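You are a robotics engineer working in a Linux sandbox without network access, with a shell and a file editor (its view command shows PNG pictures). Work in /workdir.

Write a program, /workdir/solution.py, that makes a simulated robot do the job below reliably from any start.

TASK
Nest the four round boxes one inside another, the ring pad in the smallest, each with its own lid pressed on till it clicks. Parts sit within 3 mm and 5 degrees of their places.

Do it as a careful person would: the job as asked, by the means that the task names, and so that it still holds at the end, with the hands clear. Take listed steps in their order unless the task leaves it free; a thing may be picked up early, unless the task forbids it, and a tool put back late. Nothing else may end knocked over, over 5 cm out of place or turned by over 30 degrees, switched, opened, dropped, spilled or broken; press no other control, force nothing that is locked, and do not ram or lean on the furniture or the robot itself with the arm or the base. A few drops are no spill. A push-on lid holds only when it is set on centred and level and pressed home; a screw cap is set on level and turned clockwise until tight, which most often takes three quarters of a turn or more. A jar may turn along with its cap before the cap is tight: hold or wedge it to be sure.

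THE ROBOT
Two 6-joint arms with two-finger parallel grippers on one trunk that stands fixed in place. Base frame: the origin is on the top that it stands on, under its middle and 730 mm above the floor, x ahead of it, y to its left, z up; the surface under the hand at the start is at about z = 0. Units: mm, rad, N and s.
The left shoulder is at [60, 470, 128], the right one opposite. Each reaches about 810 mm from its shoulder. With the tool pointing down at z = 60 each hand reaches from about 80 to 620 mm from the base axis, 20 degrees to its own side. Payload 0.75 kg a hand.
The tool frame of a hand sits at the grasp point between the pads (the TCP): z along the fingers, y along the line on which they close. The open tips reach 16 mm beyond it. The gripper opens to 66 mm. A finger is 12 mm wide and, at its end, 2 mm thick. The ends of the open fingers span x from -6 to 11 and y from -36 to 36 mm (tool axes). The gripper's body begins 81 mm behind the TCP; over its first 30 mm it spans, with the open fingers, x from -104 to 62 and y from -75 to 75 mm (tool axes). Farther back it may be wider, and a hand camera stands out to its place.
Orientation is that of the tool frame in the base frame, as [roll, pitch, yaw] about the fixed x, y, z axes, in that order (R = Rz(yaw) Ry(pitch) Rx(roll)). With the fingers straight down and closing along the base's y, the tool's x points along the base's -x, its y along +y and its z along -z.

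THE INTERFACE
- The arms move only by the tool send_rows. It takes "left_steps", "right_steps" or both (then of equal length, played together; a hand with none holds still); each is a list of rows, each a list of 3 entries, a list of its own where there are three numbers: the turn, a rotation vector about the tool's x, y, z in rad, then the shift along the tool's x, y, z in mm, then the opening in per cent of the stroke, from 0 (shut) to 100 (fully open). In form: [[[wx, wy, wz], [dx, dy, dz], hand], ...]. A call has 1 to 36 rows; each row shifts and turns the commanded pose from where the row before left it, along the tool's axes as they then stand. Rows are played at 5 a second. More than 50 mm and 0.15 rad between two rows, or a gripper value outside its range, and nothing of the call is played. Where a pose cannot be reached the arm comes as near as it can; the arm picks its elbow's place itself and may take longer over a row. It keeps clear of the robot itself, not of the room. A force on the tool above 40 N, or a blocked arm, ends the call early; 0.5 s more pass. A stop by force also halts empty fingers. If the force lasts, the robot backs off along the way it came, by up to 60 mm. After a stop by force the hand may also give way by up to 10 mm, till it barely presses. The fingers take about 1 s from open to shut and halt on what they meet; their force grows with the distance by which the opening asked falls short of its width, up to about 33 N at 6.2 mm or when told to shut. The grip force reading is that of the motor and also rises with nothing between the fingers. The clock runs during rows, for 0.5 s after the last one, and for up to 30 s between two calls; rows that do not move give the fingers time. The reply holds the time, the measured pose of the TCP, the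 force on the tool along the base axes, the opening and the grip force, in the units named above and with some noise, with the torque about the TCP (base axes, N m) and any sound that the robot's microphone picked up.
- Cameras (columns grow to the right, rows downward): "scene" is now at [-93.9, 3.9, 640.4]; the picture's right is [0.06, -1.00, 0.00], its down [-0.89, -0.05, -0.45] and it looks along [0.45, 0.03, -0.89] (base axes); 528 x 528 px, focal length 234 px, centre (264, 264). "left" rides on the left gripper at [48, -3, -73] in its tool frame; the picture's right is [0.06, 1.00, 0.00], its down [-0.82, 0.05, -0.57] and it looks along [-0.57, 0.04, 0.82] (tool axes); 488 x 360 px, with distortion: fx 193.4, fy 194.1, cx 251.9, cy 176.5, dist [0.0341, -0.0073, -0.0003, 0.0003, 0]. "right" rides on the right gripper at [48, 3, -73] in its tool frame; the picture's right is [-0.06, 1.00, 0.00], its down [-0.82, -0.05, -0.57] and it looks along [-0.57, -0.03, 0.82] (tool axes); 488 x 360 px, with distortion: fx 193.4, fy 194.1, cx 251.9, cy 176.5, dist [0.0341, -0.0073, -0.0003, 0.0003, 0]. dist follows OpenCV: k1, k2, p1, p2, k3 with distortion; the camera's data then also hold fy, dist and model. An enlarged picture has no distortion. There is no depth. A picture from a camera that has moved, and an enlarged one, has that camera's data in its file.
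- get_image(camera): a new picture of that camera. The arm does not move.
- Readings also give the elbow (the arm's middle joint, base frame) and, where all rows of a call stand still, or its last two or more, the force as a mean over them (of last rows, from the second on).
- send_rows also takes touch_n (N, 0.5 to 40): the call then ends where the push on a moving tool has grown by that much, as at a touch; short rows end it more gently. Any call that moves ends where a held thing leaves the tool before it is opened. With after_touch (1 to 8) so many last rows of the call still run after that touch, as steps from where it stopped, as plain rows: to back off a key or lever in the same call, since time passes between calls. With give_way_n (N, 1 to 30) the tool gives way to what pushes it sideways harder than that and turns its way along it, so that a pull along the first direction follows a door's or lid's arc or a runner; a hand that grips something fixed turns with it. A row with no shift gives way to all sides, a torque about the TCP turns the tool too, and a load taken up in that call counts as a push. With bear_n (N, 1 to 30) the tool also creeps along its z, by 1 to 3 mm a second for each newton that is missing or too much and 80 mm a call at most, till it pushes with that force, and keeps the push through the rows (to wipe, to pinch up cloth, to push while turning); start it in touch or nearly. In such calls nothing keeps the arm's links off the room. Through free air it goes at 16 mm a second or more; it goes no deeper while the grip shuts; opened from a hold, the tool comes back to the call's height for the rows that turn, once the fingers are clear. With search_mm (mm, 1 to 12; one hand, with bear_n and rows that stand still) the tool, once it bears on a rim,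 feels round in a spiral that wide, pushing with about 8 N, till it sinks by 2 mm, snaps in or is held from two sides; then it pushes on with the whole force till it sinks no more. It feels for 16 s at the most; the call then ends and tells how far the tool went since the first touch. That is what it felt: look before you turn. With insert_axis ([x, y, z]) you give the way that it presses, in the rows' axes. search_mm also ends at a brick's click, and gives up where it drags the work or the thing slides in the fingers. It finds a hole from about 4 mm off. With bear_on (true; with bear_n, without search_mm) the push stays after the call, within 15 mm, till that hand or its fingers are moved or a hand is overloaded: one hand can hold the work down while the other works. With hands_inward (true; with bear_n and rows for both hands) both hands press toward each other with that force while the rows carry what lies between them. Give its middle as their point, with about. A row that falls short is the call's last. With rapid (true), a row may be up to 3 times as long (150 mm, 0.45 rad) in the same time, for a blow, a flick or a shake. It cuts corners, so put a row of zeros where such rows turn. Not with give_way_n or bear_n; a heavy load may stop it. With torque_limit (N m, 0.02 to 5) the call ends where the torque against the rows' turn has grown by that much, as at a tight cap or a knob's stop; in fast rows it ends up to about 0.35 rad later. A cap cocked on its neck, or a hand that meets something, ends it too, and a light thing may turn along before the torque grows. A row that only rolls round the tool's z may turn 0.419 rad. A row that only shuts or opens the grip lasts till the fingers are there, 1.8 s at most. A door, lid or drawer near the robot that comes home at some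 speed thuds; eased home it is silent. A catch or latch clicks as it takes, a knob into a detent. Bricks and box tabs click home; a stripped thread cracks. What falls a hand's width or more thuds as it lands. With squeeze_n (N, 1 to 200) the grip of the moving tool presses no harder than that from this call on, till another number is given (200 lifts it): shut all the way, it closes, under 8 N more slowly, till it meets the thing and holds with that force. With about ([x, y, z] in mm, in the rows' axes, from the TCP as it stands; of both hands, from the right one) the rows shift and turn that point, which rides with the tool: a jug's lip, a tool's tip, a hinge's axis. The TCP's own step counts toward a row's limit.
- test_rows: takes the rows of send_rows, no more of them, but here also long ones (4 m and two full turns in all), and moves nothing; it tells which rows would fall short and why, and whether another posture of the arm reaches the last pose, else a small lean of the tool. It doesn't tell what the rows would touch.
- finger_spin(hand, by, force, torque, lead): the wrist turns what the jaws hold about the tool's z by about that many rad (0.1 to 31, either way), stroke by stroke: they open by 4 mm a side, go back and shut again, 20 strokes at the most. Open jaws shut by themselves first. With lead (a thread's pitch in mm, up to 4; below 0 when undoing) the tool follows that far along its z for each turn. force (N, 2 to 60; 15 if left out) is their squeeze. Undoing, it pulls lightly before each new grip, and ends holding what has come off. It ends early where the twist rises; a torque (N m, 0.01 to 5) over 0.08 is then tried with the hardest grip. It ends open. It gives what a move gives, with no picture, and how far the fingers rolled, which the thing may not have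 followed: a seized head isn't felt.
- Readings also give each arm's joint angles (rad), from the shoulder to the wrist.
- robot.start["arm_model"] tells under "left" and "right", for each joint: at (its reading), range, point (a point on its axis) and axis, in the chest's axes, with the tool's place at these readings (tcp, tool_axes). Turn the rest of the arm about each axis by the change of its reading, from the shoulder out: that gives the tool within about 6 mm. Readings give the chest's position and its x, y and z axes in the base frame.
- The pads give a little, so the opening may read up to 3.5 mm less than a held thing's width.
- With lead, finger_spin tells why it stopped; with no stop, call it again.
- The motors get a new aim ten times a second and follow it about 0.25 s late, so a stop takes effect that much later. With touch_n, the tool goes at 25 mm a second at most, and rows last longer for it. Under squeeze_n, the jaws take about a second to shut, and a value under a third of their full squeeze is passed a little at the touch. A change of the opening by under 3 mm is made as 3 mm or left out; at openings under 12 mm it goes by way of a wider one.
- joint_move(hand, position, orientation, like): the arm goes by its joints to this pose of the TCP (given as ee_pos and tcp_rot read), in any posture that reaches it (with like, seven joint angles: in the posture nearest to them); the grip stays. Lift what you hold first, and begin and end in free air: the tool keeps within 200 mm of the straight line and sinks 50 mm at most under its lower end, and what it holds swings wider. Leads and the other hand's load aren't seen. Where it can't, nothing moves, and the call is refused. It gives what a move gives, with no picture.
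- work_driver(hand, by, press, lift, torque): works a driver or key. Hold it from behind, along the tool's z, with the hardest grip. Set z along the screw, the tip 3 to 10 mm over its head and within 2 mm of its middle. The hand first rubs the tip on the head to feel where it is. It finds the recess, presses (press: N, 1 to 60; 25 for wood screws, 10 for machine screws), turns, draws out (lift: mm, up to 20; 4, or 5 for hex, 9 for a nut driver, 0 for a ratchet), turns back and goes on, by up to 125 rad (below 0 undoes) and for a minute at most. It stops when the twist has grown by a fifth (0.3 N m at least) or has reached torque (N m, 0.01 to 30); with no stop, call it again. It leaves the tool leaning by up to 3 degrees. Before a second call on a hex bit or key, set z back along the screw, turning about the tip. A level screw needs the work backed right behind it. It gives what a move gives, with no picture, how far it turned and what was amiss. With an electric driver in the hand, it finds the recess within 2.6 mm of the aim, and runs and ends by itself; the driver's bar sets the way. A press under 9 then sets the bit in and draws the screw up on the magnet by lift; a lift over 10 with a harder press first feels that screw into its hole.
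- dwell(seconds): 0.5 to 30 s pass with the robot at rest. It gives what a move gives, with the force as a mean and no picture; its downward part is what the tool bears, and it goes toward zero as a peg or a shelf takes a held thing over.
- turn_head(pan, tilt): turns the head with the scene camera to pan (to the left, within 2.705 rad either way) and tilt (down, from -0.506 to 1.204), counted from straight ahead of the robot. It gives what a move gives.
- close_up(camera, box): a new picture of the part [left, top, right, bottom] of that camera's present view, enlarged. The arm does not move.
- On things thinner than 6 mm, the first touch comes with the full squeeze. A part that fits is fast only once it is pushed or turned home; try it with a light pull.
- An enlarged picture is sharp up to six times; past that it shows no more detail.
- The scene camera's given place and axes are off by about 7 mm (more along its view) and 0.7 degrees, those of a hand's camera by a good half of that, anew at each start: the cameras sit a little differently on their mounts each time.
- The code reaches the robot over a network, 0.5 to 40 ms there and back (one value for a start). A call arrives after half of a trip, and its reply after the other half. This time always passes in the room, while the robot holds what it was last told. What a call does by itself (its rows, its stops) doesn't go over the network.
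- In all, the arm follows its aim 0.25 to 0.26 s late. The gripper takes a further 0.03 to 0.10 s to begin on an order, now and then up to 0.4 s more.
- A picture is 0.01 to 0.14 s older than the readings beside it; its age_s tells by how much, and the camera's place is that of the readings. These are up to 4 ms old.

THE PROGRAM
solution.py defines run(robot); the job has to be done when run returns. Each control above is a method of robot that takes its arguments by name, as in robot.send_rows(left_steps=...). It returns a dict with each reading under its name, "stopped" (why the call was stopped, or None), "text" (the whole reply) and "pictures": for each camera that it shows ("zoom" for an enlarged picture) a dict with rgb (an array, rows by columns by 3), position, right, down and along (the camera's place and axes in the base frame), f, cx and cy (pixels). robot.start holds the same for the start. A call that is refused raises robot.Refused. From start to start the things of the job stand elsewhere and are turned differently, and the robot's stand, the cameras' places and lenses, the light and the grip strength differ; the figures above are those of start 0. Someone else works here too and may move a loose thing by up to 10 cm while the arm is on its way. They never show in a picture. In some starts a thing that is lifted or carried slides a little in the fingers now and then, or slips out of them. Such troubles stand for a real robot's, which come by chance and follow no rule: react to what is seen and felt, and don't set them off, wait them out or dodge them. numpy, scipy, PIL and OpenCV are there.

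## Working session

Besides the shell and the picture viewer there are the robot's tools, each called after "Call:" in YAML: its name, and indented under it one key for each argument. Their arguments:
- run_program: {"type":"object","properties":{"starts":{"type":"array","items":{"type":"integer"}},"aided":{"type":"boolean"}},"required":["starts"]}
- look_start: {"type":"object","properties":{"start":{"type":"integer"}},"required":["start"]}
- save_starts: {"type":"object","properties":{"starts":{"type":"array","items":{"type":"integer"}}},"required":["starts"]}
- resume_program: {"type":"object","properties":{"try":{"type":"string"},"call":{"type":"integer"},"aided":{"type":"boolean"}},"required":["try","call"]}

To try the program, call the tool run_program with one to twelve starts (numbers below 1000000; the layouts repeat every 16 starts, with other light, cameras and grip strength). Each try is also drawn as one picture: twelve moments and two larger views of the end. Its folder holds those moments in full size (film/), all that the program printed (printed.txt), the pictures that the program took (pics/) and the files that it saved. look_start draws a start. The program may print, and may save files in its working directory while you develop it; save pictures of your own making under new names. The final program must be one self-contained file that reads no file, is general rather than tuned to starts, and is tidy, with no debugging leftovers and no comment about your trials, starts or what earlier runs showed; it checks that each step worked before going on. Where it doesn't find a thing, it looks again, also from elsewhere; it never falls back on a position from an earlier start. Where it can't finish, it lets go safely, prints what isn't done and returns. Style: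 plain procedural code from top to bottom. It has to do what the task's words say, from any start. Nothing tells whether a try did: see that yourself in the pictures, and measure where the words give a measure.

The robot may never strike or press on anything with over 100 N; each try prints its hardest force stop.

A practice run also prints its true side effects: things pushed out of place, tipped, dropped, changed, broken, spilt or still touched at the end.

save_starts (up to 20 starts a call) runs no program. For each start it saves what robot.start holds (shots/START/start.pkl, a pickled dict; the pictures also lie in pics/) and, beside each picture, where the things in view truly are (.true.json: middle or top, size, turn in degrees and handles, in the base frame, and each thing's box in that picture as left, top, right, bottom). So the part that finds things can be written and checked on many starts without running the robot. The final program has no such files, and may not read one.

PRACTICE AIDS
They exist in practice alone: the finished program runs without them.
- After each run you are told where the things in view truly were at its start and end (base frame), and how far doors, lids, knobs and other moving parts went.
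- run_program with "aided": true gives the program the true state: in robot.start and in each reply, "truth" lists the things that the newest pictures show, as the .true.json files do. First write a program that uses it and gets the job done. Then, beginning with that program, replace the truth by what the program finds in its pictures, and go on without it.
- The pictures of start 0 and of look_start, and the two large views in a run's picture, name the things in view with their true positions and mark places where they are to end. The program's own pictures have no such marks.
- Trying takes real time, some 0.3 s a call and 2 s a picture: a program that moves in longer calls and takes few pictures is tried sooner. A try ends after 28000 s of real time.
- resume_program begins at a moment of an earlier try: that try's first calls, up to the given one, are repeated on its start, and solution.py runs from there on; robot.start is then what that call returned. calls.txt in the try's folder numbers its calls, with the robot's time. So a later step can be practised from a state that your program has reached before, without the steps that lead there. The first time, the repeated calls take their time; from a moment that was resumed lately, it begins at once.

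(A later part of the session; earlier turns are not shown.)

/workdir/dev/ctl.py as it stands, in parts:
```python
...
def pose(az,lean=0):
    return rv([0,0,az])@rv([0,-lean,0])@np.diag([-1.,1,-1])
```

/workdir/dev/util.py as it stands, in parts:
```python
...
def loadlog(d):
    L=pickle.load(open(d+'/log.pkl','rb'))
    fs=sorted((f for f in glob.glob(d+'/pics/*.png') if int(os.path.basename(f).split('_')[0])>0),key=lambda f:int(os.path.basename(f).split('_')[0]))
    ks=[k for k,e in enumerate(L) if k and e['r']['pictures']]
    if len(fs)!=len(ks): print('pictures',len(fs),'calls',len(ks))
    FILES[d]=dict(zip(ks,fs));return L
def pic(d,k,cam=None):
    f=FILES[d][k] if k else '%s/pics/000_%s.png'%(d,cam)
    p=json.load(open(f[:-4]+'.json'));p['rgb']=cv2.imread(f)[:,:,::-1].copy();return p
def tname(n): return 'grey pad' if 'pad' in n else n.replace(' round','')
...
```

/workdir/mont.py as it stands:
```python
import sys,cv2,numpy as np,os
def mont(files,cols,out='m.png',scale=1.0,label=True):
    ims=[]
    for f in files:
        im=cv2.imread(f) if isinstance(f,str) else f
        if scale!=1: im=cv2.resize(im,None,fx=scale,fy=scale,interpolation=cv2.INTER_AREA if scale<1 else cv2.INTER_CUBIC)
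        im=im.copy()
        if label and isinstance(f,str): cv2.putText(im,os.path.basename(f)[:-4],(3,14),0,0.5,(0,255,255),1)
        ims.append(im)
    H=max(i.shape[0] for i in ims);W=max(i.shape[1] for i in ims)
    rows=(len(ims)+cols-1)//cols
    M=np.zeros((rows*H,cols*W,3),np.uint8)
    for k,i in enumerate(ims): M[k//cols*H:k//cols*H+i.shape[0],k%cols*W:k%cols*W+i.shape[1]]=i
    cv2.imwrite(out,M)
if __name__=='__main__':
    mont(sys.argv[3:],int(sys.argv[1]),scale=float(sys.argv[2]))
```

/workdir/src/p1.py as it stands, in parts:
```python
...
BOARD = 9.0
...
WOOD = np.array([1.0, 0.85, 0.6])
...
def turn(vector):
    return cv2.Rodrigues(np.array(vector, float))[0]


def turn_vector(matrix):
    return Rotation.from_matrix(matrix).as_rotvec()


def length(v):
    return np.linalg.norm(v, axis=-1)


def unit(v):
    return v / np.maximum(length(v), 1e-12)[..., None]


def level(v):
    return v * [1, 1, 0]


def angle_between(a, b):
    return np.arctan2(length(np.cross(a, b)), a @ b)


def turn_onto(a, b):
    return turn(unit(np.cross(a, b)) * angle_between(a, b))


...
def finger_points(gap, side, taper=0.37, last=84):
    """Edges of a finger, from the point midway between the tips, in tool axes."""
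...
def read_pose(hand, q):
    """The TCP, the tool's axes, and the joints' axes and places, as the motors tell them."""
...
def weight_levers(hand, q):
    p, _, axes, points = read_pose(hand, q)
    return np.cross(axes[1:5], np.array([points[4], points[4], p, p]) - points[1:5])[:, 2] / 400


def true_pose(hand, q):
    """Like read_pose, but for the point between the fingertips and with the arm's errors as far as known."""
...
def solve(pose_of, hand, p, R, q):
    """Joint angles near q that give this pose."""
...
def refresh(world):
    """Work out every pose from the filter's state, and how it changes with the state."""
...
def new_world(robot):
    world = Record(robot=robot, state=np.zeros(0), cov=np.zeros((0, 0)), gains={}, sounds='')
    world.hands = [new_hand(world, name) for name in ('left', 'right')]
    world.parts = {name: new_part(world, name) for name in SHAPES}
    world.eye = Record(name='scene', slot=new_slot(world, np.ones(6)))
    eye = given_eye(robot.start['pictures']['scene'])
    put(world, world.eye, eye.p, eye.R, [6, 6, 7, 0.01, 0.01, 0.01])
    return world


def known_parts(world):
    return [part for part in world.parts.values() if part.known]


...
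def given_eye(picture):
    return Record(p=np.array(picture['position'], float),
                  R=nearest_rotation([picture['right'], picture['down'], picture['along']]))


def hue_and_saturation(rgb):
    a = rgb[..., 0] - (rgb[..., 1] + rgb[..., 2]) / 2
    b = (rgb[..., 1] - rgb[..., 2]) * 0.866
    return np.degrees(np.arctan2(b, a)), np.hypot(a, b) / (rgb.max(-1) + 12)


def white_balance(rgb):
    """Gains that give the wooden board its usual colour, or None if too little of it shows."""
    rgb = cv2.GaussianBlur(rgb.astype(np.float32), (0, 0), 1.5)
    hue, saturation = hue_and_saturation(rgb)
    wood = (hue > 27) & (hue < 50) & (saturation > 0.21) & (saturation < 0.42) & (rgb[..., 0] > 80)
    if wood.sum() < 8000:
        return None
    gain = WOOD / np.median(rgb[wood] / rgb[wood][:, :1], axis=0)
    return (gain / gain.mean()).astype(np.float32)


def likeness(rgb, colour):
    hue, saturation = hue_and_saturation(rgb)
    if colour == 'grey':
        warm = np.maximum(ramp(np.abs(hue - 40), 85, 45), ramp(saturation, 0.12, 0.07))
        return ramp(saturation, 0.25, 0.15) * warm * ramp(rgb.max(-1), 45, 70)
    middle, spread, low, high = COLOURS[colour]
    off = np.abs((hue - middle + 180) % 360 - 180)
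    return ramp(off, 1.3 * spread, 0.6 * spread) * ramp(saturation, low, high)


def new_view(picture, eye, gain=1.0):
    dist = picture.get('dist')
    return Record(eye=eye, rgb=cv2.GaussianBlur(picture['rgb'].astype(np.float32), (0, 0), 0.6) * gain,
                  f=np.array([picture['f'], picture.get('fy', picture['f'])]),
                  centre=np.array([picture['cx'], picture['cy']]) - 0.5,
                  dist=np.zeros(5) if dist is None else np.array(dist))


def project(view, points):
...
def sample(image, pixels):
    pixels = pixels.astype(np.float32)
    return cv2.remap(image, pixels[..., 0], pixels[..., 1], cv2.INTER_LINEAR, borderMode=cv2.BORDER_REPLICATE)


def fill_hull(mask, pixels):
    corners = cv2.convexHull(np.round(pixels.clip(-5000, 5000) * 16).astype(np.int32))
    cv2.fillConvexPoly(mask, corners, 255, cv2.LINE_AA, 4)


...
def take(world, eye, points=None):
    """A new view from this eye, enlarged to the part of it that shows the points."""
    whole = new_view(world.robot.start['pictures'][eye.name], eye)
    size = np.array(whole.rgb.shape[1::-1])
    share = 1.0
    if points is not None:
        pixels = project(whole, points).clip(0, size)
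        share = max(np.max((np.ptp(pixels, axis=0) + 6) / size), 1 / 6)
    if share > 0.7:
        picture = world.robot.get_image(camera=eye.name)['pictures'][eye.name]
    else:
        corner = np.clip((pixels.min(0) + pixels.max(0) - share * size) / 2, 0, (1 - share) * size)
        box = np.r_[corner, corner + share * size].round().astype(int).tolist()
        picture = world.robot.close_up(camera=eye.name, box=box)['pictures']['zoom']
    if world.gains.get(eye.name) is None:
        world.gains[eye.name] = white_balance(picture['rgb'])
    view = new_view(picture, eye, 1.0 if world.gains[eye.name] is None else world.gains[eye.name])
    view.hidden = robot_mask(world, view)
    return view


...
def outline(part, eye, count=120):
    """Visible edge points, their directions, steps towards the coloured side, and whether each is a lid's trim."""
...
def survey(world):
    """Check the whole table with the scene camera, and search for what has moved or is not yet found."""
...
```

```bash
cd /workdir/src; cat > p2.py <<'E'


# ---------------------------------------------------------------- moving

def new_friction():
    """A joint rests where its command is less than a band's width from a middle offset. Both are learnt."""
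    band = np.array([2.8, 18.0, 7.0, 3.0, 4.0, 3.0]) / 1000
    return Record(lag=np.c_[np.zeros(6), band], cov=np.array([np.diag([b + 0.002, 0.3 * b]) ** 2 for b in band]))


def learn_friction(hand, start, goal, way):
    friction = hand.friction
    for j in range(6):
        friction.cov[j] += np.diag([2e-5, 2e-6]) * (length(goal - start) + 0.01) * (friction.lag[j, 1] / 0.007 + 0.2)
        if way[j]:
            row = np.array([1, way[j]])
            gain = friction.cov[j] @ row / (row @ friction.cov[j] @ row + 0.0013 ** 2)
            friction.lag[j] += gain * np.clip(goal[j] - hand.q[j], -0.02, 0.02)
            friction.lag[j, 1] = max(friction.lag[j, 1], 0.001)
            friction.cov[j] -= np.outer(gain, row @ friction.cov[j])


def note(world, reply):
    """Take in a reply's readings."""
    for hand in world.hands:
        R = Rotation.from_euler('xyz', reply[hand.name + '_tcp_rot']).as_matrix()
        q = solve(read_pose, hand, np.array(reply[hand.name + '_ee_pos']), R,
                  np.array(reply[hand.name + '_joint angles'])[JOINTS])
        keep = 0.85 * np.exp(-length(q - hand.q) / 0.4)
        nearby = slice(hand.slot.stop - 6, hand.slot.stop)
        world.state[nearby] *= keep
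        world.cov[nearby, :] *= keep
        world.cov[:, nearby] *= keep
        world.cov[nearby, nearby] += np.diag(ARM_DOUBT[-6:] ** 2) * (1 - keep ** 2)
        hand.q, hand.gap = q, reply[hand.name + '_finger_gap']
        hand.force = np.array(reply[hand.name + '_ft_force'])
    world.sounds += ''.join(line for line in reply['text'].lower().splitlines() if 'sound' in line or 'click' in line)
    refresh(world)


def play(world, hand, commands, **options):
    """Command these joint angles, one set a row."""
    rows = []
    for q in commands:
        p, R = read_pose(hand, q)[:2]
        shift, spin = p - hand.command.p, turn_vector(R @ hand.command.R.T)
        count = int(max(length(shift) / 48, length(spin) / 0.14)) + 1
        for i in range(count):
            axes = turn(spin * i / count) @ hand.command.R
            rows.append([(spin @ axes / count).tolist(), (shift @ axes / count).tolist(), hand.opening / STROKE * 100])
        hand.command = Record(p=p, R=R, q=q)
    hand.parked = False
    for first in range(0, len(rows), 36):
        reply = world.robot.send_rows(**{hand.name + '_steps': rows[first:first + 36]}, **options)
        note(world, reply)
        if reply['stopped']:
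            q = hand.q + hand.friction.lag[:, 0]
            p, R = read_pose(hand, q)[:2]
            hand.command = Record(p=p, R=R, q=q)
            raise RuntimeError(f"the {hand.name} arm was stopped: {reply['stopped']}")


def follow(world, hand, path, learn=True):
    """Move the joints along the path, leading each by its friction, and leave them at ease."""
    middle, band = hand.friction.lag.T
    start, turning_point, way = hand.q, hand.q.copy(), np.zeros(6)
    commands = []
    for q in path:
        moving = np.abs(q - turning_point) > 0.0004
        way = np.where(moving, np.sign(q - turning_point), way)
        turning_point = np.where(moving, q, turning_point)
        if not commands:
            commands.append(start + middle + 0.7 * way * band)
        commands.append(q + middle + way * band)
    play(world, hand, commands + commands[-1:] * 2 + [path[-1] + middle + 0.2 * way * band])
    trace_move(world, hand, start, path[-1], way, commands[-1])
    if learn:
        learn_friction(hand, start, path[-1], way)


def straight(hand, p, R, speed, start=None):
    """Joint angles along a straight line, one set a row, easing in and out."""
    q = hand.q if start is None else start
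    p0, R0 = true_pose(hand, q)[:2]
    spin = turn_vector(R @ R0.T)
    count = int(max(length(p - p0), 250 * length(spin)) / (0.2 * speed) * 1.3) + 2
    path = []
    for t in np.linspace(0, 1, count + 1)[1:]:
        t -= 0.8 * np.sin(2 * np.pi * t) / (2 * np.pi) * (0.4 if t < 0.5 else 1)
        q = solve(true_pose, hand, p0 + t * (p - p0), turn(t * spin) @ R0, q)
        path.append(q)
    return path


def move(world, hand, p, R, speed=60, learn=True):
    follow(world, hand, straight(hand, p, R, speed), learn)


def set_opening(world, hand, opening, **options):
    hand.opening = opening
    play(world, hand, [hand.command.q] * 3, **options)


def bearing_of(hand, p):
    return np.arctan2(*(p - hand.shoulder)[1::-1])


def stretch(hand, p, R):
    return length(p - WRIST * R[:, 2] - hand.shoulder)


def within_reach(hand, p, R):
    """The tool's axes, leaning outwards as far as it takes to reach p."""
    outwards = turn(0.01 * np.cross(unit(level(p - hand.shoulder)), UP))
    for _ in range(90):
        if stretch(hand, p, R) <= REACH:
            break
        R = outwards @ R
    return R


def safe_height(world, hand):
    """How high the fingertips must be for hand and load to pass over everything."""
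    top = max([BOARD] + [part.p[2] + part.h + (KNOB_H if part.kind == 'lid' else 0)
                         for part in known_parts(world) if part.holder is None])
    if hand.load is None:
        return max(top + 35, 140)
    return top + 22 + hand.load.under + np.max((hand.p - hand.load.p) @ hand.load.R[:, 2])


def travel(world, hand, p, R):
    """Go up, across and down to a pose."""
    for other in world.hands:
        if other is not hand:
            park(world, other)
    height = safe_height(world, hand)
    speed = 200 if hand.load is None else 130
    path = [hand.q]
    if hand.p[2] < height - 3:
        above = level(hand.p) + height * UP
        path += straight(hand, above, within_reach(hand, above, hand.R), speed * 0.7)
    above = level(p) + max(height, p[2]) * UP
    bearing = bearing_of(hand, above)
    roll = turn_vector(aim(bearing).T @ turn_onto(R[:, 2], -UP) @ R)[2]
    start, end = path[-1], solve(true_pose, hand, above, within_reach(hand, above, R), np.r_[bearing, 0.2, 1.3, 0, 1.6, roll])
    count = int(np.max(np.abs(end - start) * [550, 450, 350, 250, 250, 250]) / (0.2 * speed)) + 3
    for t in (1 - np.cos(np.linspace(0, np.pi, count + 1)[1:])) / 2:
        q = start + t * (end - start)
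        p_now, R_now = true_pose(hand, q)[:2]
        if p_now[2] < height - 4:
            p_now[2] = height - 4
            q = solve(true_pose, hand, p_now, within_reach(hand, p_now, R_now), q)
        path.append(q)
    if p[2] < height - 1:
        path += straight(hand, p, R, speed * 0.6, path[-1])
    follow(world, hand, path)


def rest_place(hand):
    return hand.shoulder * [1, 1, 0] + [270, -0.04 * hand.shoulder[1], 200]


def park(world, hand):
    """Take a hand out of the way."""
    if not hand.parked:
        others = [other for other in world.hands if other is not hand and not other.parked]
        for other in others:
            other.parked = True
        travel(world, hand, rest_place(hand) - 16 * UP, aim(0))
        for other in others:
            other.parked = False
        hand.parked = True


def take_command(world, hand, p):
    """Go to a pose by the joints; that also makes the commanded pose known."""
    R = aim(bearing_of(hand, p))
    note(world, world.robot.joint_move(hand=hand.name, position=p.tolist(),
                                       orientation=Rotation.from_matrix(R).as_euler('xyz').tolist()))
    hand.command = Record(p=p, R=R, q=solve(read_pose, hand, p, R, hand.q))


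def find_fingertips(world, hand):
    """Place the hand's camera by where it sees the corners of the fingertips."""
    for opening in (42, 27, 52, 34):
        set_opening(world, hand, opening)
        view = new_view(world.robot.close_up(camera=hand.name, box=[150, 70, 350, 218])['pictures']['zoom'], hand.mount)
        rgb = cv2.GaussianBlur(view.rgb, (0, 0), 1.0)
        bright = rgb.max(2)
        between = (np.median(bright[:120]) + np.median(bright[-50:, :60])) / 2
        dark = ((bright < between) & (np.ptp(rgb, axis=2) < 0.25 * bright + 5)).astype(np.float32)
        rays, misfit = [], 0
        for side in (-1, 1):
            corner = project(view, np.array([5, side * hand.gap / 2, 0]))
            wedge = np.zeros((41, 41), np.uint8)
            fill_hull(wedge, project(view, finger_points(hand.gap, side, 0.2, 28)) - corner + 20)
            match = cv2.matchTemplate(dark, wedge.astype(np.float32) / 255, cv2.TM_SQDIFF) / wedge.size
            left, top = np.maximum(corner - 85, 0).astype(int)
            least, _, at, _ = cv2.minMaxLoc(match[top:top + 130, left:left + 130])
            ray = hand.mount.R @ np.r_[(np.add(at, [left + 20, top + 20]) - view.centre) / view.f, 1]
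            rays.append(ray / ray[2])
            misfit = max(misfit, least)
        skew, span, _ = rays[1] - rays[0]
        place = [5, 0, 0] - np.mean(rays, axis=0) * (hand.gap + 0.35) / span
        trace('tips', hand.name, misfit, skew / span, place - hand.mount.p)
        if misfit < 0.08 and abs(skew / span) < 0.03 and length(place - hand.mount.p) < 18:
            hand.mount.p = place
            refresh(world)
            return
    raise RuntimeError(f'the {hand.name} camera does not show the fingertips')
E
cat > dbg.py <<'E'
import pickle, time
np.set_printoptions(precision=2, suppress=True, linewidth=200)
TRACE = []; MOVES = []; CLOCK = [0]; DRAW = [None]; ECHO = [False]
def trace(*a):
    s = '%5.0f ' % CLOCK[0] + ' '.join('%.3f' % x if isinstance(x, float) else str(x) for x in a); TRACE.append(s)
    if ECHO[0]: print(s)
def trace_fit(world, views, parts, found, step):
    trace('   fit', views[0].eye.name, 'f%.0f' % views[0].f[0], ' '.join('%s:%d/%d' % (p.name[:2] + p.name.split()[1][0], p.met, p.expected) for p in parts if p.expected))
    if DRAW[0]: DRAW[0](world, views, parts, found, step)
def trace_move(world, hand, start, goal, way, command):
    MOVES.append((hand.name, start, goal, way, command, hand.q.copy(), hand.friction.lag.copy(), hand.load is not None, weight_levers(hand, hand.q)))
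    p, R = true_pose(hand, goal)[:2]
    trace('   move', hand.name[0], hand.p.round(1), 'short', (p - hand.p).round(1), ((goal - hand.q) * 1000).round(1), 'F', hand.force)
def logged(robot):
    log = []
    def add(name, kw, r):
        q = {k: v for k, v in r.items() if k != 'pictures'}
        q['pictures'] = {c: {k: v for k, v in p.items() if k != 'rgb'} for c, p in r.get('pictures', {}).items()}
        log.append(dict(call=name, kw=kw, r=q, line=len(TRACE)))
        CLOCK[0] = r.get('time', CLOCK[0])
        if name != 'start':
            extra = [l for l in r.get('text', '').splitlines() if not l.startswith(('time', 'left', 'right', 'chest', 'head'))]
            if (extra and not q['pictures']) or r.get('stopped'): trace('   TEXT', len(log) - 1, r.get('stopped'), extra)
    def wrap(name):
        def f(**kw):
            r = getattr(robot, name)(**kw); add(name, kw, r); return r
        return f
    add('start', {}, robot.start)
    out = Record(start=robot.start, Refused=robot.Refused, log=log)
    for name in ('send_rows', 'test_rows', 'get_image', 'close_up', 'joint_move', 'dwell', 'turn_head'): setattr(out, name, wrap(name))
    return out
def checkpoint(world, name):
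    robot = world.robot; world.robot = None
    start = {k: v for k, v in robot.start.items() if k != 'pictures'}
    start['pictures'] = {c: dict(p, rgb=p['rgb'].shape) for c, p in robot.start['pictures'].items()}
    pickle.dump((world, start), open('cp_%s.pkl' % name, 'wb')); world.robot = robot
    trace('CHECKPOINT', name, 'call', len(robot.log) - 1)
def save_logs(robot):
    pickle.dump(robot.log, open('log.pkl', 'wb')); pickle.dump(MOVES, open('moves.pkl', 'wb')); open('trace.txt', 'w').write('\n'.join(TRACE) + '\n')
E
cat > /workdir/dev/off.py <<'E'
"""offline helpers: load the program and feed it logged pictures"""
import sys,types,glob,os,pickle,json,cv2,numpy as np
sys.path.insert(0,'/workdir');sys.path.insert(0,'/workdir/dev')
from mont import mont
from util import loadlog,pic,tname
def load(parts=('p1','p2','p3','dbg')):
    S=types.ModuleType('S');src=''.join(open('/workdir/src/%s.py'%p).read() for p in parts if os.path.exists('/workdir/src/%s.py'%p))
    open('/tmp/S.py','w').write(src);exec(compile(src,'/tmp/S.py','exec'),S.__dict__);return S
def start_of(d,L):
    st=dict(L[0]['r']);st['pictures']={c:pic(d,0,c) for c in ('scene','left','right')};return st
def overlay(S,world,view,found=(),step=None,k=1.5):
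    im=np.clip(view.rgb,0,255);im=im*(1-.35*view.hidden[...,None])+view.hidden[...,None]*[40,0,0]
    im=cv2.resize(im.astype(np.uint8)[:,:,::-1],None,fx=k,fy=k,interpolation=cv2.INTER_CUBIC)
    for p in S.known_parts(world):
        for x in S.project(view,S.outline(p,view.eye)[0]):
            if abs(x).max()<3000: cv2.circle(im,tuple(np.round((x+.5)*k-.5).astype(int)),0,(255,255,255),-1)
    for e in found:
        if e.view is view:
            for x,n,o,r in zip(e.pixels,e.normal,e.offset,e.offset-e.motion@step):
                cv2.circle(im,tuple(np.round((x+n*o+.5)*k-.5).astype(int)),1,(0,255,0) if abs(r)<.9 else (0,0,255),-1)
    return im
E
cd /workdir/dev; cat > t11.py <<'E'
from off import *
import time
S=load()
for d in sorted(glob.glob('../runs/009*')+glob.glob('../runs/010*')):
    if len(sys.argv)>1 and d[-2:] not in sys.argv[1:]: continue
    L=loadlog(d);st=start_of(d,L)
    ks=[k for k,e in enumerate(L) if e['call']=='close_up' and e['kw']['camera']=='scene']
    it=iter(ks)
    robot=S.Record(start=st,close_up=lambda **kw:{'pictures':{'zoom':pic(d,next(it))}})
    w=S.new_world(robot);S.note(w,[e['r'] for e in L if e['call']=='send_rows'][-1])
    t=time.time();S.TRACE.clear();views=S.survey(w);t=time.time()-t
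    truth={tname(x['name']):x for k in [0]+ks for x in L[k]['r']['truth']}
    out=[]
    for n,p in w.parts.items():
        if not p.known: out.append(n+' MISSING');continue
        c=p.p+p.R[:,2]*(p.h+(14 if p.kind=='lid' else 0))/2
        out.append('%s%s %s %d/%d t%.0f/%.0f'%(n[:2],n.split()[1][0],(c-truth[n]['centre']).round().astype(int),p.met,p.expected,np.degrees(S.angle_between(p.R[:,2],S.UP)),truth[n].get('tilt',0) or 0))
    print(d[-2:],'%.1fs'%t,len(S.TRACE),' '.join(out))
    if len(sys.argv)>1: print('\n'.join(S.TRACE));mont([overlay(S,w,v,k=1.3) for v in views],2,'m.png',1)
E
python3 t11.py
```

```text
16 1.8s 16 teb [ 7 -7 -1] 8/179 t1/0 pib [ 3 -6  0] 251/266 t1/0 yeb [ 9 -7 -1] 52/269 t1/0 pub [ 4 -5  2] 211/259 t6/0 tel [ 9 -5 -3] 145/168 t1/0 pil [ 5 -8  1] 160/176 t1/0 yel [10 -6  0] 166/180 t1/0 pul [15 -8 -1] 14/90 t19/0 grp [ 6 -5 -2] 250/278 t0/0
17 1.6s 12 teb [-3  4  0] 0/344 t0/0 pib [-4  3  0] 241/267 t0/0 yeb [-2  4  0] 193/268 t1/0 pub [-4  4  2] 469/524 t1/0 tel [-3  5 -2] 154/172 t0/0 pil [-2  3  0] 161/175 t1/0 yel [-2  5 -1] 164/181 t0/0 pul [-3  4 -1] 133/142 t4/0 grp [-3  4 -2] 122/141 t3/0
18 1.7s 14 teb [1 7 0] 61/267 t0/0 pib [2 6 2] 222/244 t8/8 yeb [1 8 0] 32/270 t0/0 pub [1 6 0] 237/264 t1/0 tel [-1  8 -1] 157/171 t0/0 pil [3 7 0] 165/178 t0/0 yel [-2  8  2] 166/181 t10/11 pul [ 2  6 -2] 144/182 t1/0 grp [ 1  6 -2] 130/161 t1/0
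19 1.7s 14 teb [ 7 -3 -1] 0/394 t0/0 pib [ 5 -3 -1] 241/266 t0/0 yeb [ 9 -4  0] 193/270 t14/14 pub [ 5 -2  1] 202/262 t7/0 tel [ 9 -2 -2] 144/170 t1/0 pil [ 5 -4  0] 163/177 t0/0 yel [ 8 -4  3] 172/184 t8/8 pul [ 7 -4  0] 91/96 t3/0 grey pad MISSING
20 1.8s 14 teb [-10  11   0] 2/270 t0/0 pib [-11  11   1] 188/267 t0/0 yeb [-10  12   1] 34/269 t3/0 pub [-11  11   2] 472/522 t1/0 tel [-9 13 -2] 151/170 t1/0 pil [-10  11  -1] 160/175 t0/0 yel [-11  12   2] 168/182 t8/9 pul [-12  12   1] 137/173 t15/16 grp [-10  12  -2] 183/205 t2/0
21 1.6s 12 teb [-6 -9  0] 0/426 t0/0 pib [-6 -9  1] 224/268 t0/0 yeb [-5 -8 -1] 200/268 t0/0 pub [-7 -9  2] 210/262 t6/0 tel [-6 -7 -1] 153/172 t0/0 pil [-6 -9  1] 158/175 t0/0 yel [-6 -8  0] 164/180 t0/0 pul [-4 -9 -2] 146/185 t1/0 grp [-5 -9 -3] 246/280 t1/0
22 1.6s 15 teb [-5 -1  0] 47/320 t0/0 pib [-5 -2  1] 234/267 t0/0 yeb [-5  0 -1] 52/269 t1/0 pub [-5 -2  0] 239/264 t1/0 tel [-6  0 -2] 153/172 t0/0 pil [-5 -1  1] 165/176 t0/0 yel [-6  0 -1] 169/180 t1/1 pul [-4 -1 -2] 153/184 t1/0 grp [-4 -1 -3] 149/207 t8/0
23 1.6s 15 teb [ 1 -4  0] 54/268 t0/0 pib [-2 -4  1] 247/267 t0/0 yeb [ 2 -4  0] 61/269 t3/0 pub [ 1 -3  0] 249/263 t1/0 tel [ 3 -2 -1] 156/173 t0/0 pil [-2 -5  1] 166/179 t8/8 yel [ 2 -5  2] 170/184 t11/11 pul [ 2 -5 -1] 30/36 t1/0 grp [ 1 -4 -2] 205/284 t1/0
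24 1.7s 18 teal box MISSING pib [-4 -4  1] 252/265 t8/8 yeb [ 0 -4  0] 231/268 t0/0 pub [-2 -4 -1] 55/267 t3/0 tel [ 0 -3 -3] 132/170 t0/0 pil [-3 -6  0] 162/177 t8/8 yel [ 0 -4 -1] 172/180 t1/0 purple lid MISSING grey pad MISSING
25 1.6s 14 teb [5 4 0] 0/346 t1/0 pib [4 4 0] 192/266 t3/0 yeb [7 5 0] 39/269 t4/0 pub [ 4  4 -1] 271/295 t3/0 tel [ 5  6 -2] 151/173 t1/0 pil [6 3 1] 164/177 t1/0 yel [4 5 4] 165/184 t7/8 pul [ 7  4 -1] 113/118 t3/0 grp [ 5  4 -3] 231/284 t3/0
26 1.6s 14 teb [-2 -3  0] 43/306 t0/0 pib [-6 -3 -1] 211/268 t0/0 yeb [ 2 -4 -1] 73/269 t3/0 pub [-2 -1  1] 486/524 t1/0 tel [ 2 -1 -1] 151/171 t1/0 pil [-7 -5 -1] 155/177 t0/0 yel [ 4 -3  0] 166/181 t1/0 pul [-3 -4  0] 112/144 t2/0 grp [ 0 -1 -2] 110/140 t2/0
27 1.7s 14 teb [-1  2  0] 0/391 t1/0 pib [-5  3  0] 200/266 t2/0 yeb [2 2 0] 45/269 t1/0 pub [-4  4  3] 364/416 t6/0 tel [ 2  5 -3] 155/196 t1/0 pil [-3  1 -1] 164/177 t1/0 yel [4 3 1] 164/182 t11/12 pul [-2  0 -1] 79/104 t4/0 grp [ 0  4 -2] 225/282 t1/0
28 1.7s 14 teb [-19  25   0] 175/335 t0/0 pib [-15  22   0] 237/268 t1/0 yeb [-23  28   0] 65/270 t3/0 pub [-19  23   1] 271/304 t1/0 tel [-24  26   0] 153/170 t1/0 pil [-17  28   0] 160/179 t7/7 yel [-27  28   1] 171/181 t10/10 pul [-21  28  -1] 150/202 t21/21 grp [-21  24  -2] 135/141 t2/0
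29 1.6s 12 teb [10 -9  0] 56/268 t1/0 pib [ 11 -11   0] 209/267 t1/0 yeb [11 -8 -3] 199/268 t1/0 pub [  8 -10   2] 500/524 t3/0 tel [ 8 -8 -2] 153/172 t0/0 pil [ 10 -10   3] 159/178 t7/7 yel [ 9 -8 -1] 166/181 t1/0 pul [11 -9  0] 36/43 t2/0 grp [10 -9 -3] 187/225 t4/0
30 1.7s 14 teb [-3 -5  0] 49/267 t0/0 pib [-3 -6  3] 249/266 t9/8 yeb [-4 -4  1] 155/255 t4/0 pub [-3 -6  0] 226/263 t2/0 tel [-4 -4 -3] 151/171 t0/0 pil [-2 -5  0] 159/175 t0/0 yel [-4 -4 -1] 169/180 t0/0 pul [-1 -6 -2] 143/183 t1/0 grp [-3 -6 -2] 170/188 t0/0
31 1.7s 14 teb [-1  7  0] 254/332 t0/0 pib [-3  7  1] 231/266 t10/9 yeb [0 6 0] 52/269 t14/13 pub [-2  7  0] 241/264 t2/0 tel [ 1  8 -2] 157/170 t0/0 pil [-2  6  0] 164/177 t0/0 yel [ 2  7 -1] 163/180 t0/0 pul [-1  6 -1] 95/114 t0/0 grp [ 1  8 -2] 35/66 t2/0
```

```bash
cd /workdir/dev; python3 t11.py 19 | cut -c1-150; cp m.png m1.png; python3 t11.py 24 | cut -c1-150; python3 -c "
import cv2,numpy as np;cv2.imwrite('m.png',np.vstack([cv2.imread('m1.png'),cv2.imread('m.png')]))"
```

```text
19 1.6s 14 teb [ 7 -3 -1] 0/394 t0/0 pib [ 5 -3 -1] 241/266 t0/0 yeb [ 9 -4  0] 193/270 t14/14 pub [ 5 -2  1] 202/262 t7/0 tel [ 9 -2 -2] 144/170 t1/0
    0    fit scene f719 
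    0    fit scene f719 teb:185/351
    0    fit scene f719 teb:50/268
    0    fit scene f719 teb:0/394
    0    fit scene f719 pib:241/266
    0    fit scene f719 yeb:193/270
    0    fit scene f719 pub:202/262
    0    fit scene f719 tel:144/170
    0    fit scene f719 pil:163/177
    0    fit scene f719 yel:172/184
    0    fit scene f719 pul:91/96
    0    fit scene f719 grp:42/108
    0    fit scene f719 grp:46/144
    0    fit scene f719 grp:38/97
24 1.8s 18 teal box MISSING pib [-4 -4  1] 252/265 t8/8 yeb [ 0 -4  0] 231/268 t0/0 pub [-2 -4 -1] 55/267 t3/0 tel [ 0 -3 -3] 132/170 t0/0 pil [-3 -6 
    0    fit scene f737 
    0    fit scene f737 teb:151/387
    0    fit scene f737 teb:0/347
    0    fit scene f737 teb:51/268
    0    fit scene f737 pib:252/265
    0    fit scene f737 yeb:231/268
    0    fit scene f737 pub:62/265
    0    fit scene f737 pub:159/264
    0    fit scene f737 pub:55/267
    0    fit scene f737 tel:132/170
    0    fit scene f737 pil:162/177
    0    fit scene f737 yel:172/180
    0    fit scene f737 pul:71/172
    0    fit scene f737 pul:73/172
    0    fit scene f737 pul:8/186
    0    fit scene f737 grp:14/65
    0    fit scene f737 grp:14/78
    0    fit scene f737 grp:34/143
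```

View /workdir/dev/m.png

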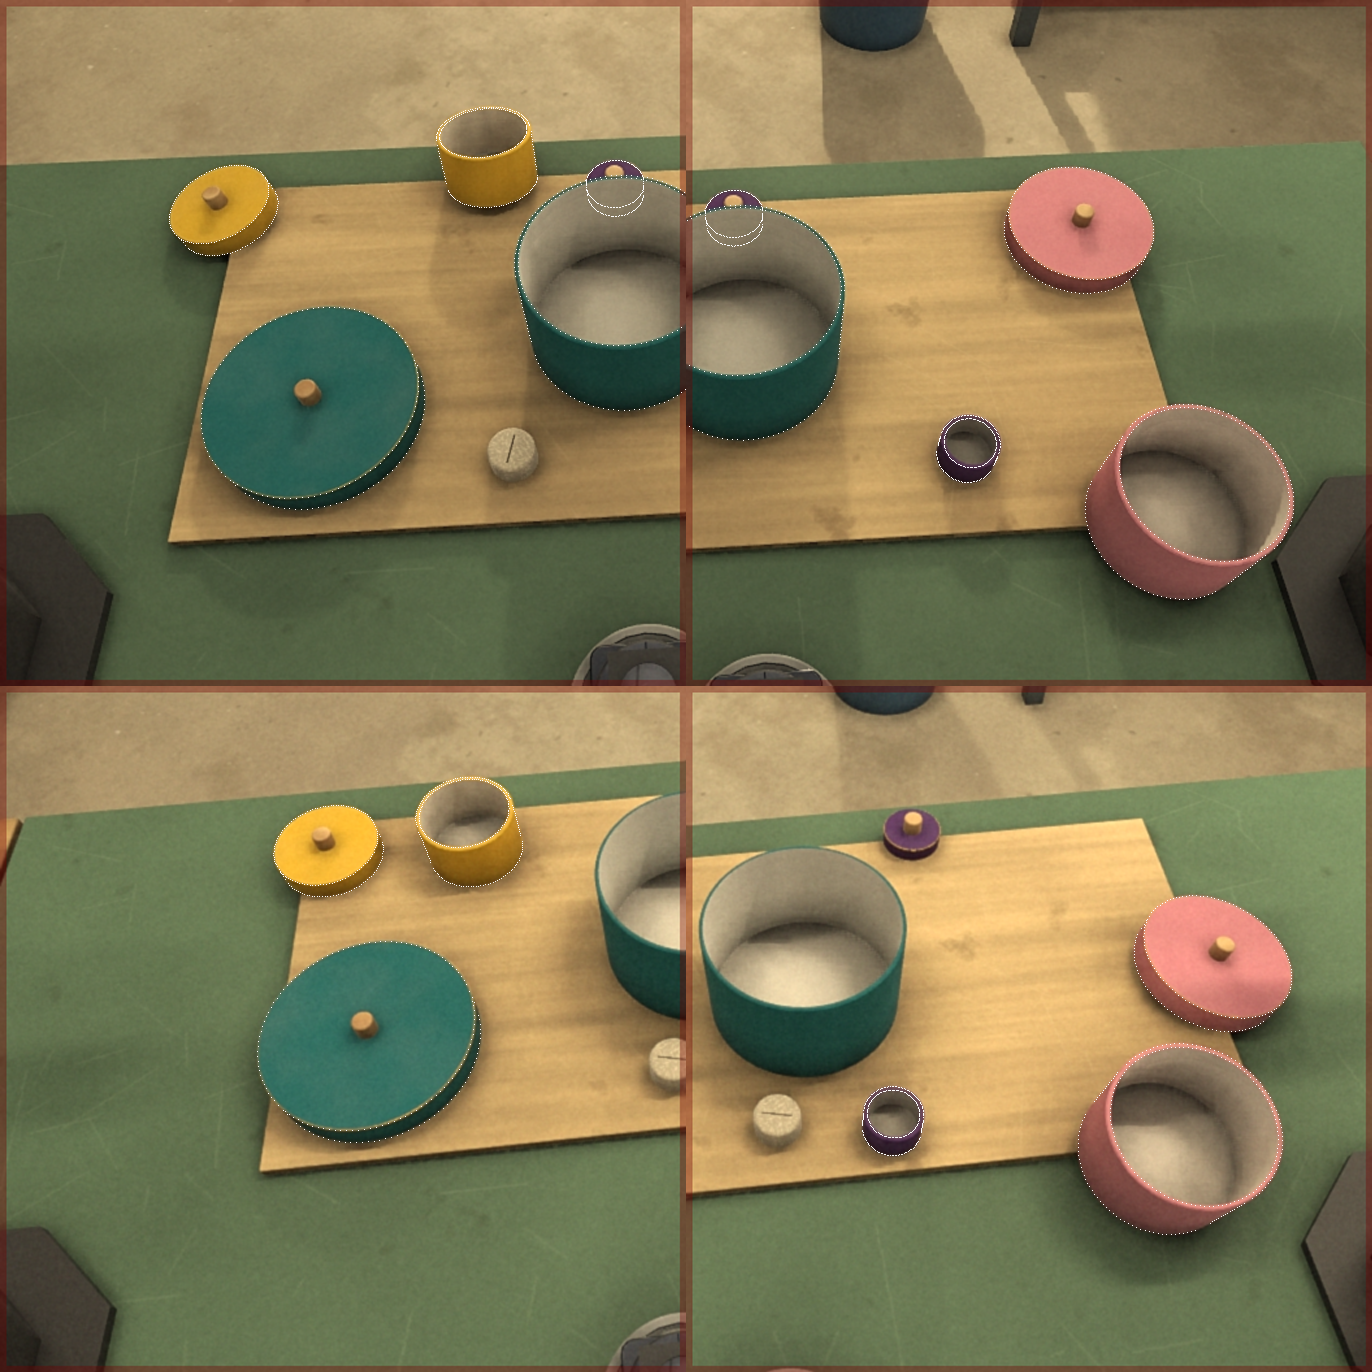

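```bash
cd /workdir/src; python3 - <<'E'
s=open('p1.py').read()
a=s.index('def white_balance');b=s.index('def likeness')
s=s[:a]+'''def white_balance(picture):
    """Gains that give the wooden board in front of the robot its usual colour."""
    view = new_view(picture, given_eye(picture))
    pixels = project(view, np.mgrid[150:430:4.0, -300:300:4.0, BOARD:BOARD + 1].reshape(3, -1).T)
    pixels = pixels[np.all((pixels > 0) & (pixels < view.rgb.shape[1::-1]), axis=1)]
    rgb = sample(cv2.GaussianBlur(view.rgb, (0, 0), 1), pixels[None])[0]
    hue, saturation = hue_and_saturation(rgb)
    wood = rgb[(hue > 18) & (hue < 58) & (saturation > 0.14) & (saturation < 0.54) & (rgb[:, 0] > 70)]
    gain = WOOD / np.median(wood / wood[:, :1], axis=0) if len(wood) > 100 else np.ones(3)
    return (gain / gain.mean()).astype(np.float32)


'''+s[b:]
s=s.replace("""    if world.gains.get(eye.name) is None:
        world.gains[eye.name] = white_balance(picture['rgb'])
    view = new_view(picture, eye, 1.0 if world.gains[eye.name] is None else world.gains[eye.name])
""","""    view = new_view(picture, eye, world.gains[eye.name])
""")
s=s.replace("cov=np.zeros((0, 0)), gains={}, sounds='')\n","cov=np.zeros((0, 0)), sounds='')\n    world.gains = {name: white_balance(picture) for name, picture in robot.start['pictures'].items()}\n")
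open('p1.py','w').write(s)
E
cd ../dev; python3 t11.py | cut -c1-330; cat > t12.py <<'E'
from off import *
S=load()
for n in range(0,36):
    st=pickle.load(open('../shots/%d/start.pkl'%n,'rb'));out=[]
    for c,p in st['pictures'].items():
        g=S.white_balance(p);rgb=cv2.GaussianBlur(p['rgb'].astype(np.float32),(0,0),1.5)*g
        h,s=S.hue_and_saturation(rgb);m=(h>80)&(h<165)&(s>.08)
        out.append('%s %s green h%.0f s%.2f'%(c[0],g,np.median(h[m]),np.median(s[m])))
    print(n,' | '.join(out))
E
python3 t12.py
```

```text
16 1.8s 16 teb [ 7 -7 -1] 8/179 t1/0 pib [ 3 -6  0] 249/266 t1/0 yeb [ 9 -7 -1] 52/269 t1/0 pub [ 4 -5  2] 213/259 t6/0 tel [ 9 -5 -3] 145/168 t1/0 pil [ 5 -8  1] 160/176 t1/0 yel [10 -7  0] 166/180 t1/0 pul [15 -8 -1] 14/90 t19/0 grp [ 6 -5 -2] 248/276 t0/0
17 1.6s 12 teb [-3  4 -1] 0/344 t0/0 pib [-3  3  0] 237/267 t0/0 yeb [-2  4  0] 193/268 t1/0 pub [-4  4  2] 468/524 t1/0 tel [-3  5 -2] 154/172 t0/0 pil [-2  3  0] 162/175 t1/0 yel [-2  5 -1] 164/181 t0/0 pul [-3  4 -1] 133/142 t4/0 grp [-3  4 -2] 123/141 t3/0
18 1.7s 14 teb [1 7 0] 62/267 t0/0 pib [2 6 2] 221/244 t8/8 yeb [ 1  8 -1] 35/270 t0/0 pub [1 6 0] 239/264 t1/0 tel [-1  8 -1] 155/171 t0/0 pil [3 7 0] 165/178 t0/0 yel [-2  8  2] 167/181 t10/11 pul [ 2  6 -2] 144/182 t1/0 grp [ 1  6 -2] 125/161 t1/0
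19 1.6s 14 teb [ 7 -3  0] 0/394 t0/0 pib [ 5 -2  0] 240/266 t0/0 yeb [ 8 -3  0] 161/269 t14/14 pub [ 5 -2  1] 224/262 t6/0 tel [ 8 -1 -2] 154/170 t1/0 pil [ 5 -3  0] 164/177 t0/0 yel [ 7 -3  3] 168/184 t8/8 pul [ 6 -3 -1] 92/96 t3/0 grp [ 8 -2 -2] 141/142 t3/0
20 1.7s 14 teb [-10  11   0] 2/270 t0/0 pib [-11  11   1] 190/267 t0/0 yeb [-10  12   0] 34/269 t3/0 pub [-11  11   2] 476/522 t1/0 tel [-9 13 -2] 151/170 t1/0 pil [-10  11  -1] 160/175 t0/0 yel [-11  12   2] 168/182 t8/9 pul [-12  12   1] 137/173 t15/16 grp [-10  12  -2] 183/205 t2/0
21 1.6s 12 teb [-6 -9  0] 0/426 t0/0 pib [-6 -9  1] 223/268 t0/0 yeb [-5 -8 -1] 200/268 t0/0 pub [-7 -9  2] 209/262 t6/0 tel [-6 -7 -1] 153/172 t0/0 pil [-6 -9  1] 158/175 t0/0 yel [-6 -8  0] 164/180 t0/0 pul [-4 -9 -2] 147/185 t1/0 grp [-5 -9 -3] 246/280 t1/0
22 1.6s 15 teb [-5  0  0] 47/320 t0/0 pib [-5 -1  1] 235/267 t0/0 yeb [-5  1 -1] 51/270 t1/0 pub [-5 -1  0] 239/264 t1/0 tel [-6  1 -2] 154/172 t0/0 pil [-5  0  1] 165/176 t0/0 yel [-6  1 -1] 169/180 t1/1 pul [-4  0 -2] 153/184 t1/0 grp [-5  0 -3] 155/210 t7/0
23 1.6s 15 teb [ 1 -4  0] 53/268 t0/0 pib [-2 -4  1] 246/267 t0/0 yeb [ 3 -4 -1] 43/270 t0/0 pub [ 1 -3  0] 253/263 t1/0 tel [ 3 -2 -1] 156/173 t0/0 pil [-2 -5  1] 165/179 t8/8 yel [ 3 -5  2] 170/184 t11/11 pul [ 2 -5 -1] 32/36 t1/0 grp [ 1 -4 -2] 209/284 t1/0
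24 1.7s 14 teb [ -8 -13  -1] 49/268 t1/0 pib [-11 -12   2] 248/265 t8/8 yeb [ -9 -13   1] 61/269 t4/0 pub [ -9 -12   0] 259/264 t2/0 tel [ -7 -11  -3] 143/169 t0/0 pil [-11 -14   1] 162/177 t7/8 yel [ -7 -13  -1] 166/180 t0/0 pul [ -7 -15  -2] 135/185 t2/0 grp [ -8 -12  -2] 157/223 t1/0
25 1.7s 14 teb [5 4 0] 0/346 t1/0 pib [4 4 0] 194/266 t3/0 yeb [7 5 0] 46/270 t4/0 pub [ 4  4 -1] 271/295 t3/0 tel [ 5  6 -2] 151/173 t1/0 pil [6 3 1] 162/177 t1/0 yel [4 5 4] 165/184 t7/8 pul [ 7  4 -1] 113/118 t3/0 grp [ 5  4 -3] 231/284 t3/0
26 1.7s 14 teb [-2 -3  0] 44/307 t0/0 pib [-6 -3  0] 212/268 t0/0 yeb [ 2 -4  0] 73/269 t3/0 pub [-2 -1  1] 484/524 t1/0 tel [ 2 -1 -1] 151/171 t1/0 pil [-7 -5 -1] 155/177 t0/0 yel [ 4 -3  0] 164/181 t1/0 pul [-3 -4  0] 112/144 t2/0 grp [ 0 -1 -2] 109/140 t2/0
27 1.7s 14 teb [-1  2  0] 0/391 t1/0 pib [-5  3  0] 203/267 t2/0 yeb [2 2 1] 46/269 t1/0 pub [-4  4  3] 368/416 t7/0 tel [ 2  5 -3] 155/196 t1/0 pil [-3  1 -1] 164/177 t1/0 yel [4 3 1] 164/182 t11/12 pul [-2  1 -1] 77/101 t4/0 grp [ 0  4 -2] 225/282 t1/0
28 1.7s 14 teb [-19  25   0] 175/335 t0/0 pib [-15  22   0] 237/268 t1/0 yeb [-23  28   0] 64/270 t3/0 pub [-19  23   1] 271/304 t1/0 tel [-24  26   0] 153/170 t1/0 pil [-17  28   0] 160/179 t7/7 yel [-27  28   1] 171/181 t10/10 pul [-21  28  -1] 149/202 t21/21 grp [-21  24  -2] 135/141 t2/0
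29 1.6s 12 teb [10 -9  0] 54/268 t1/0 pib [ 11 -11   0] 208/267 t0/0 yeb [11 -8 -3] 202/268 t1/0 pub [  8 -10   2] 499/524 t3/0 tel [ 8 -8 -2] 152/172 t0/0 pil [ 10 -10   3] 159/178 t7/7 yel [ 9 -8 -1] 166/181 t1/0 pul [11 -9  0] 35/43 t2/0 grp [10 -9 -3] 187/225 t4/0
30 1.6s 14 teb [ 4 -5  1] 47/267 t0/0 pib [ 3 -5  3] 253/266 t9/8 yeb [ 5 -4  0] 157/255 t4/0 pub [ 4 -5  0] 228/263 t2/0 tel [ 4 -3 -3] 151/169 t1/0 pil [ 5 -5  0] 160/175 t1/0 yel [ 5 -3 -1] 169/180 t1/0 pul [ 5 -6 -2] 143/183 t2/0 grp [ 4 -5 -2] 170/188 t1/0
31 1.5s 14 teb [-1  7  0] 253/332 t0/0 pib [-3  7  1] 231/266 t10/9 yeb [0 6 0] 53/270 t14/13 pub [-2  7  0] 244/264 t2/0 tel [ 1  8 -1] 157/170 t0/0 pil [-2  6  0] 164/177 t0/0 yel [ 2  7 -1] 164/180 t0/0 pul [-1  6 -1] 93/114 t0/0 grp [ 1  8 -2] 34/66 t2/0
0 s [1.05 1.   0.95] green h111 s0.19 | r [1.03 1.01 0.96] green h108 s0.20 | l [1.01 1.01 0.98] green h112 s0.19
1 s [1.02 1.02 0.96] green h112 s0.19 | r [0.98 1.01 1.02] green h110 s0.19 | l [0.97 1.01 1.02] green h112 s0.19
2 s [1.02 1.01 0.97] green h110 s0.19 | r [0.99 1.01 0.99] green h109 s0.19 | l [1.01 1.01 0.98] green h110 s0.19
3 s [1.05 1.03 0.92] green h112 s0.19 | r [1.02 1.03 0.95] green h108 s0.19 | l [1.01 1.02 0.97] green h114 s0.19
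4 s [1.1  1.01 0.9 ] green h111 s0.20 | r [1.04 1.02 0.94] green h109 s0.20 | l [1.06 1.02 0.92] green h107 s0.20
5 s [1.02 1.   0.98] green h112 s0.19 | r [1.02 1.   0.98] green h111 s0.19 | l [1.   1.01 0.99] green h113 s0.19
6 s [1.09 1.   0.91] green h113 s0.19 | r [1.07 1.02 0.91] green h108 s0.20 | l [1.03 1.02 0.95] green h110 s0.20
7 s [1.05 1.03 0.92] green h108 s0.20 | r [1.05 1.02 0.93] green h108 s0.19 | l [1.02 1.03 0.94] green h108 s0.20
8 s [1.05 1.03 0.92] green h110 s0.19 | r [1.01 1.03 0.96] green h108 s0.19 | l [1.03 1.02 0.95] green h113 s0.19
9 s [1.03 1.02 0.96] green h112 s0.19 | r [1.07 1.01 0.92] green h110 s0.19 | l [1.05 1.01 0.94] green h113 s0.19
10 s [1.05 1.01 0.94] green h113 s0.19 | r [1.03 1.   0.97] green h110 s0.20 | l [1.02 1.   0.98] green h113 s0.18
11 s [1.01 1.01 0.98] green h112 s0.19 | r [1.04 1.01 0.96] green h111 s0.19 | l [1.03 1.   0.96] green h112 s0.19
12 s [1.05 1.02 0.93] green h110 s0.19 | r [0.98 1.03 0.99] green h107 s0.19 | l [1.   1.02 0.98] green h110 s0.19
13 s [0.98 1.02 1.  ] green h108 s0.19 | r [1.01 1.01 0.98] green h111 s0.19 | l [0.99 1.01 1.  ] green h111 s0.19
14 s [1.01 1.   1.  ] green h113 s0.19 | r [0.95 0.99 1.07] green h109 s0.19 | l [0.97 0.98 1.04] green h113 s0.18
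15 s [1.05 1.01 0.94] green h112 s0.19 | r [1.04 1.01 0.95] green h111 s0.19 | l [1.01 1.01 0.99] green h112 s0.19
16 s [1.02 1.02 0.97] green h110 s0.20 | r [1.03 1.02 0.95] green h109 s0.20 | l [1.05 1.01 0.94] green h110 s0.19
17 s [1.05 1.01 0.94] green h115 s0.19 | r [1.04 1.02 0.94] green h115 s0.19 | l [1.04 1.02 0.94] green h116 s0.19
18 s [0.99 1.02 0.99] green h111 s0.19 | r [0.99 1.   1.01] green h109 s0.19 | l [1.02 1.01 0.97] green h111 s0.19
19 s [0.99 1.01 1.  ] green h112 s0.19 | r [0.97 0.99 1.03] green h112 s0.18 | l [0.99 1.   1.01] green h113 s0.19
20 s [1.04 0.99 0.97] green h110 s0.20 | r [1.01 0.99 0.99] green h110 s0.19 | l [1.02 0.99 0.99] green h109 s0.19
21 s [1.   1.01 0.99] green h113 s0.19 | r [0.99 1.   1.01] green h113 s0.19 | l [0.98 1.   1.02] green h113 s0.19
22 s [1.07 1.02 0.91] green h109 s0.20 | r [1.05 1.03 0.92] green h106 s0.20 | l [1.08 1.02 0.9 ] green h110 s0.20
23 s [0.98 1.03 0.99] green h110 s0.19 | r [1.02 1.02 0.96] green h111 s0.19 | l [1.04 1.02 0.94] green h112 s0.19
24 s [0.96 1.02 1.02] green h108 s0.19 | r [0.97 1.02 1.01] green h110 s0.18 | l [0.96 1.02 1.02] green h111 s0.18
25 s [1.1  1.01 0.89] green h112 s0.19 | r [1.07 1.   0.94] green h109 s0.20 | l [1.05 1.   0.94] green h110 s0.20
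26 s [1.06 1.   0.93] green h112 s0.19 | r [1.06 0.99 0.95] green h112 s0.20 | l [1.04 1.01 0.95] green h109 s0.20
27 s [1.01 1.   0.99] green h110 s0.19 | r [1.   0.99 1.  ] green h111 s0.19 | l [1.02 1.   0.98] green h112 s0.19
28 s [1.02 1.01 0.97] green h111 s0.19 | r [0.98 1.02 1.  ] green h109 s0.19 | l [1.04 1.01 0.95] green h111 s0.19
29 s [1.03 1.02 0.95] green h113 s0.19 | r [0.99 1.02 0.99] green h114 s0.19 | l [1.02 1.01 0.97] green h114 s0.19
30 s [1.03 1.02 0.95] green h112 s0.19 | r [0.99 1.02 0.99] green h111 s0.19 | l [1.01 1.02 0.97] green h112 s0.19
31 s [1.05 1.   0.95] green h113 s0.19 | r [1.06 1.   0.94] green h114 s0.19 | l [1.04 1.   0.96] green h111 s0.19
32 s [1.04 1.   0.96] green h113 s0.19 | r [1.05 1.   0.95] green h109 s0.19 | l [1. 1. 1.] green h114 s0.19
33 s [0.97 1.01 1.01] green h111 s0.19 | r [1.04 1.01 0.96] green h112 s0.20 | l [1.06 0.99 0.95] green h113 s0.19
34 s [1.05 1.02 0.93] green h111 s0.19 | r [1.04 1.02 0.94] green h110 s0.19 | l [1.06 1.01 0.93] green h111 s0.19
35 s [1.05 1.03 0.92] green h108 s0.20 | r [1.07 1.02 0.91] green h105 s0.20 | l [1.04 1.02 0.94] green h107 s0.20
```

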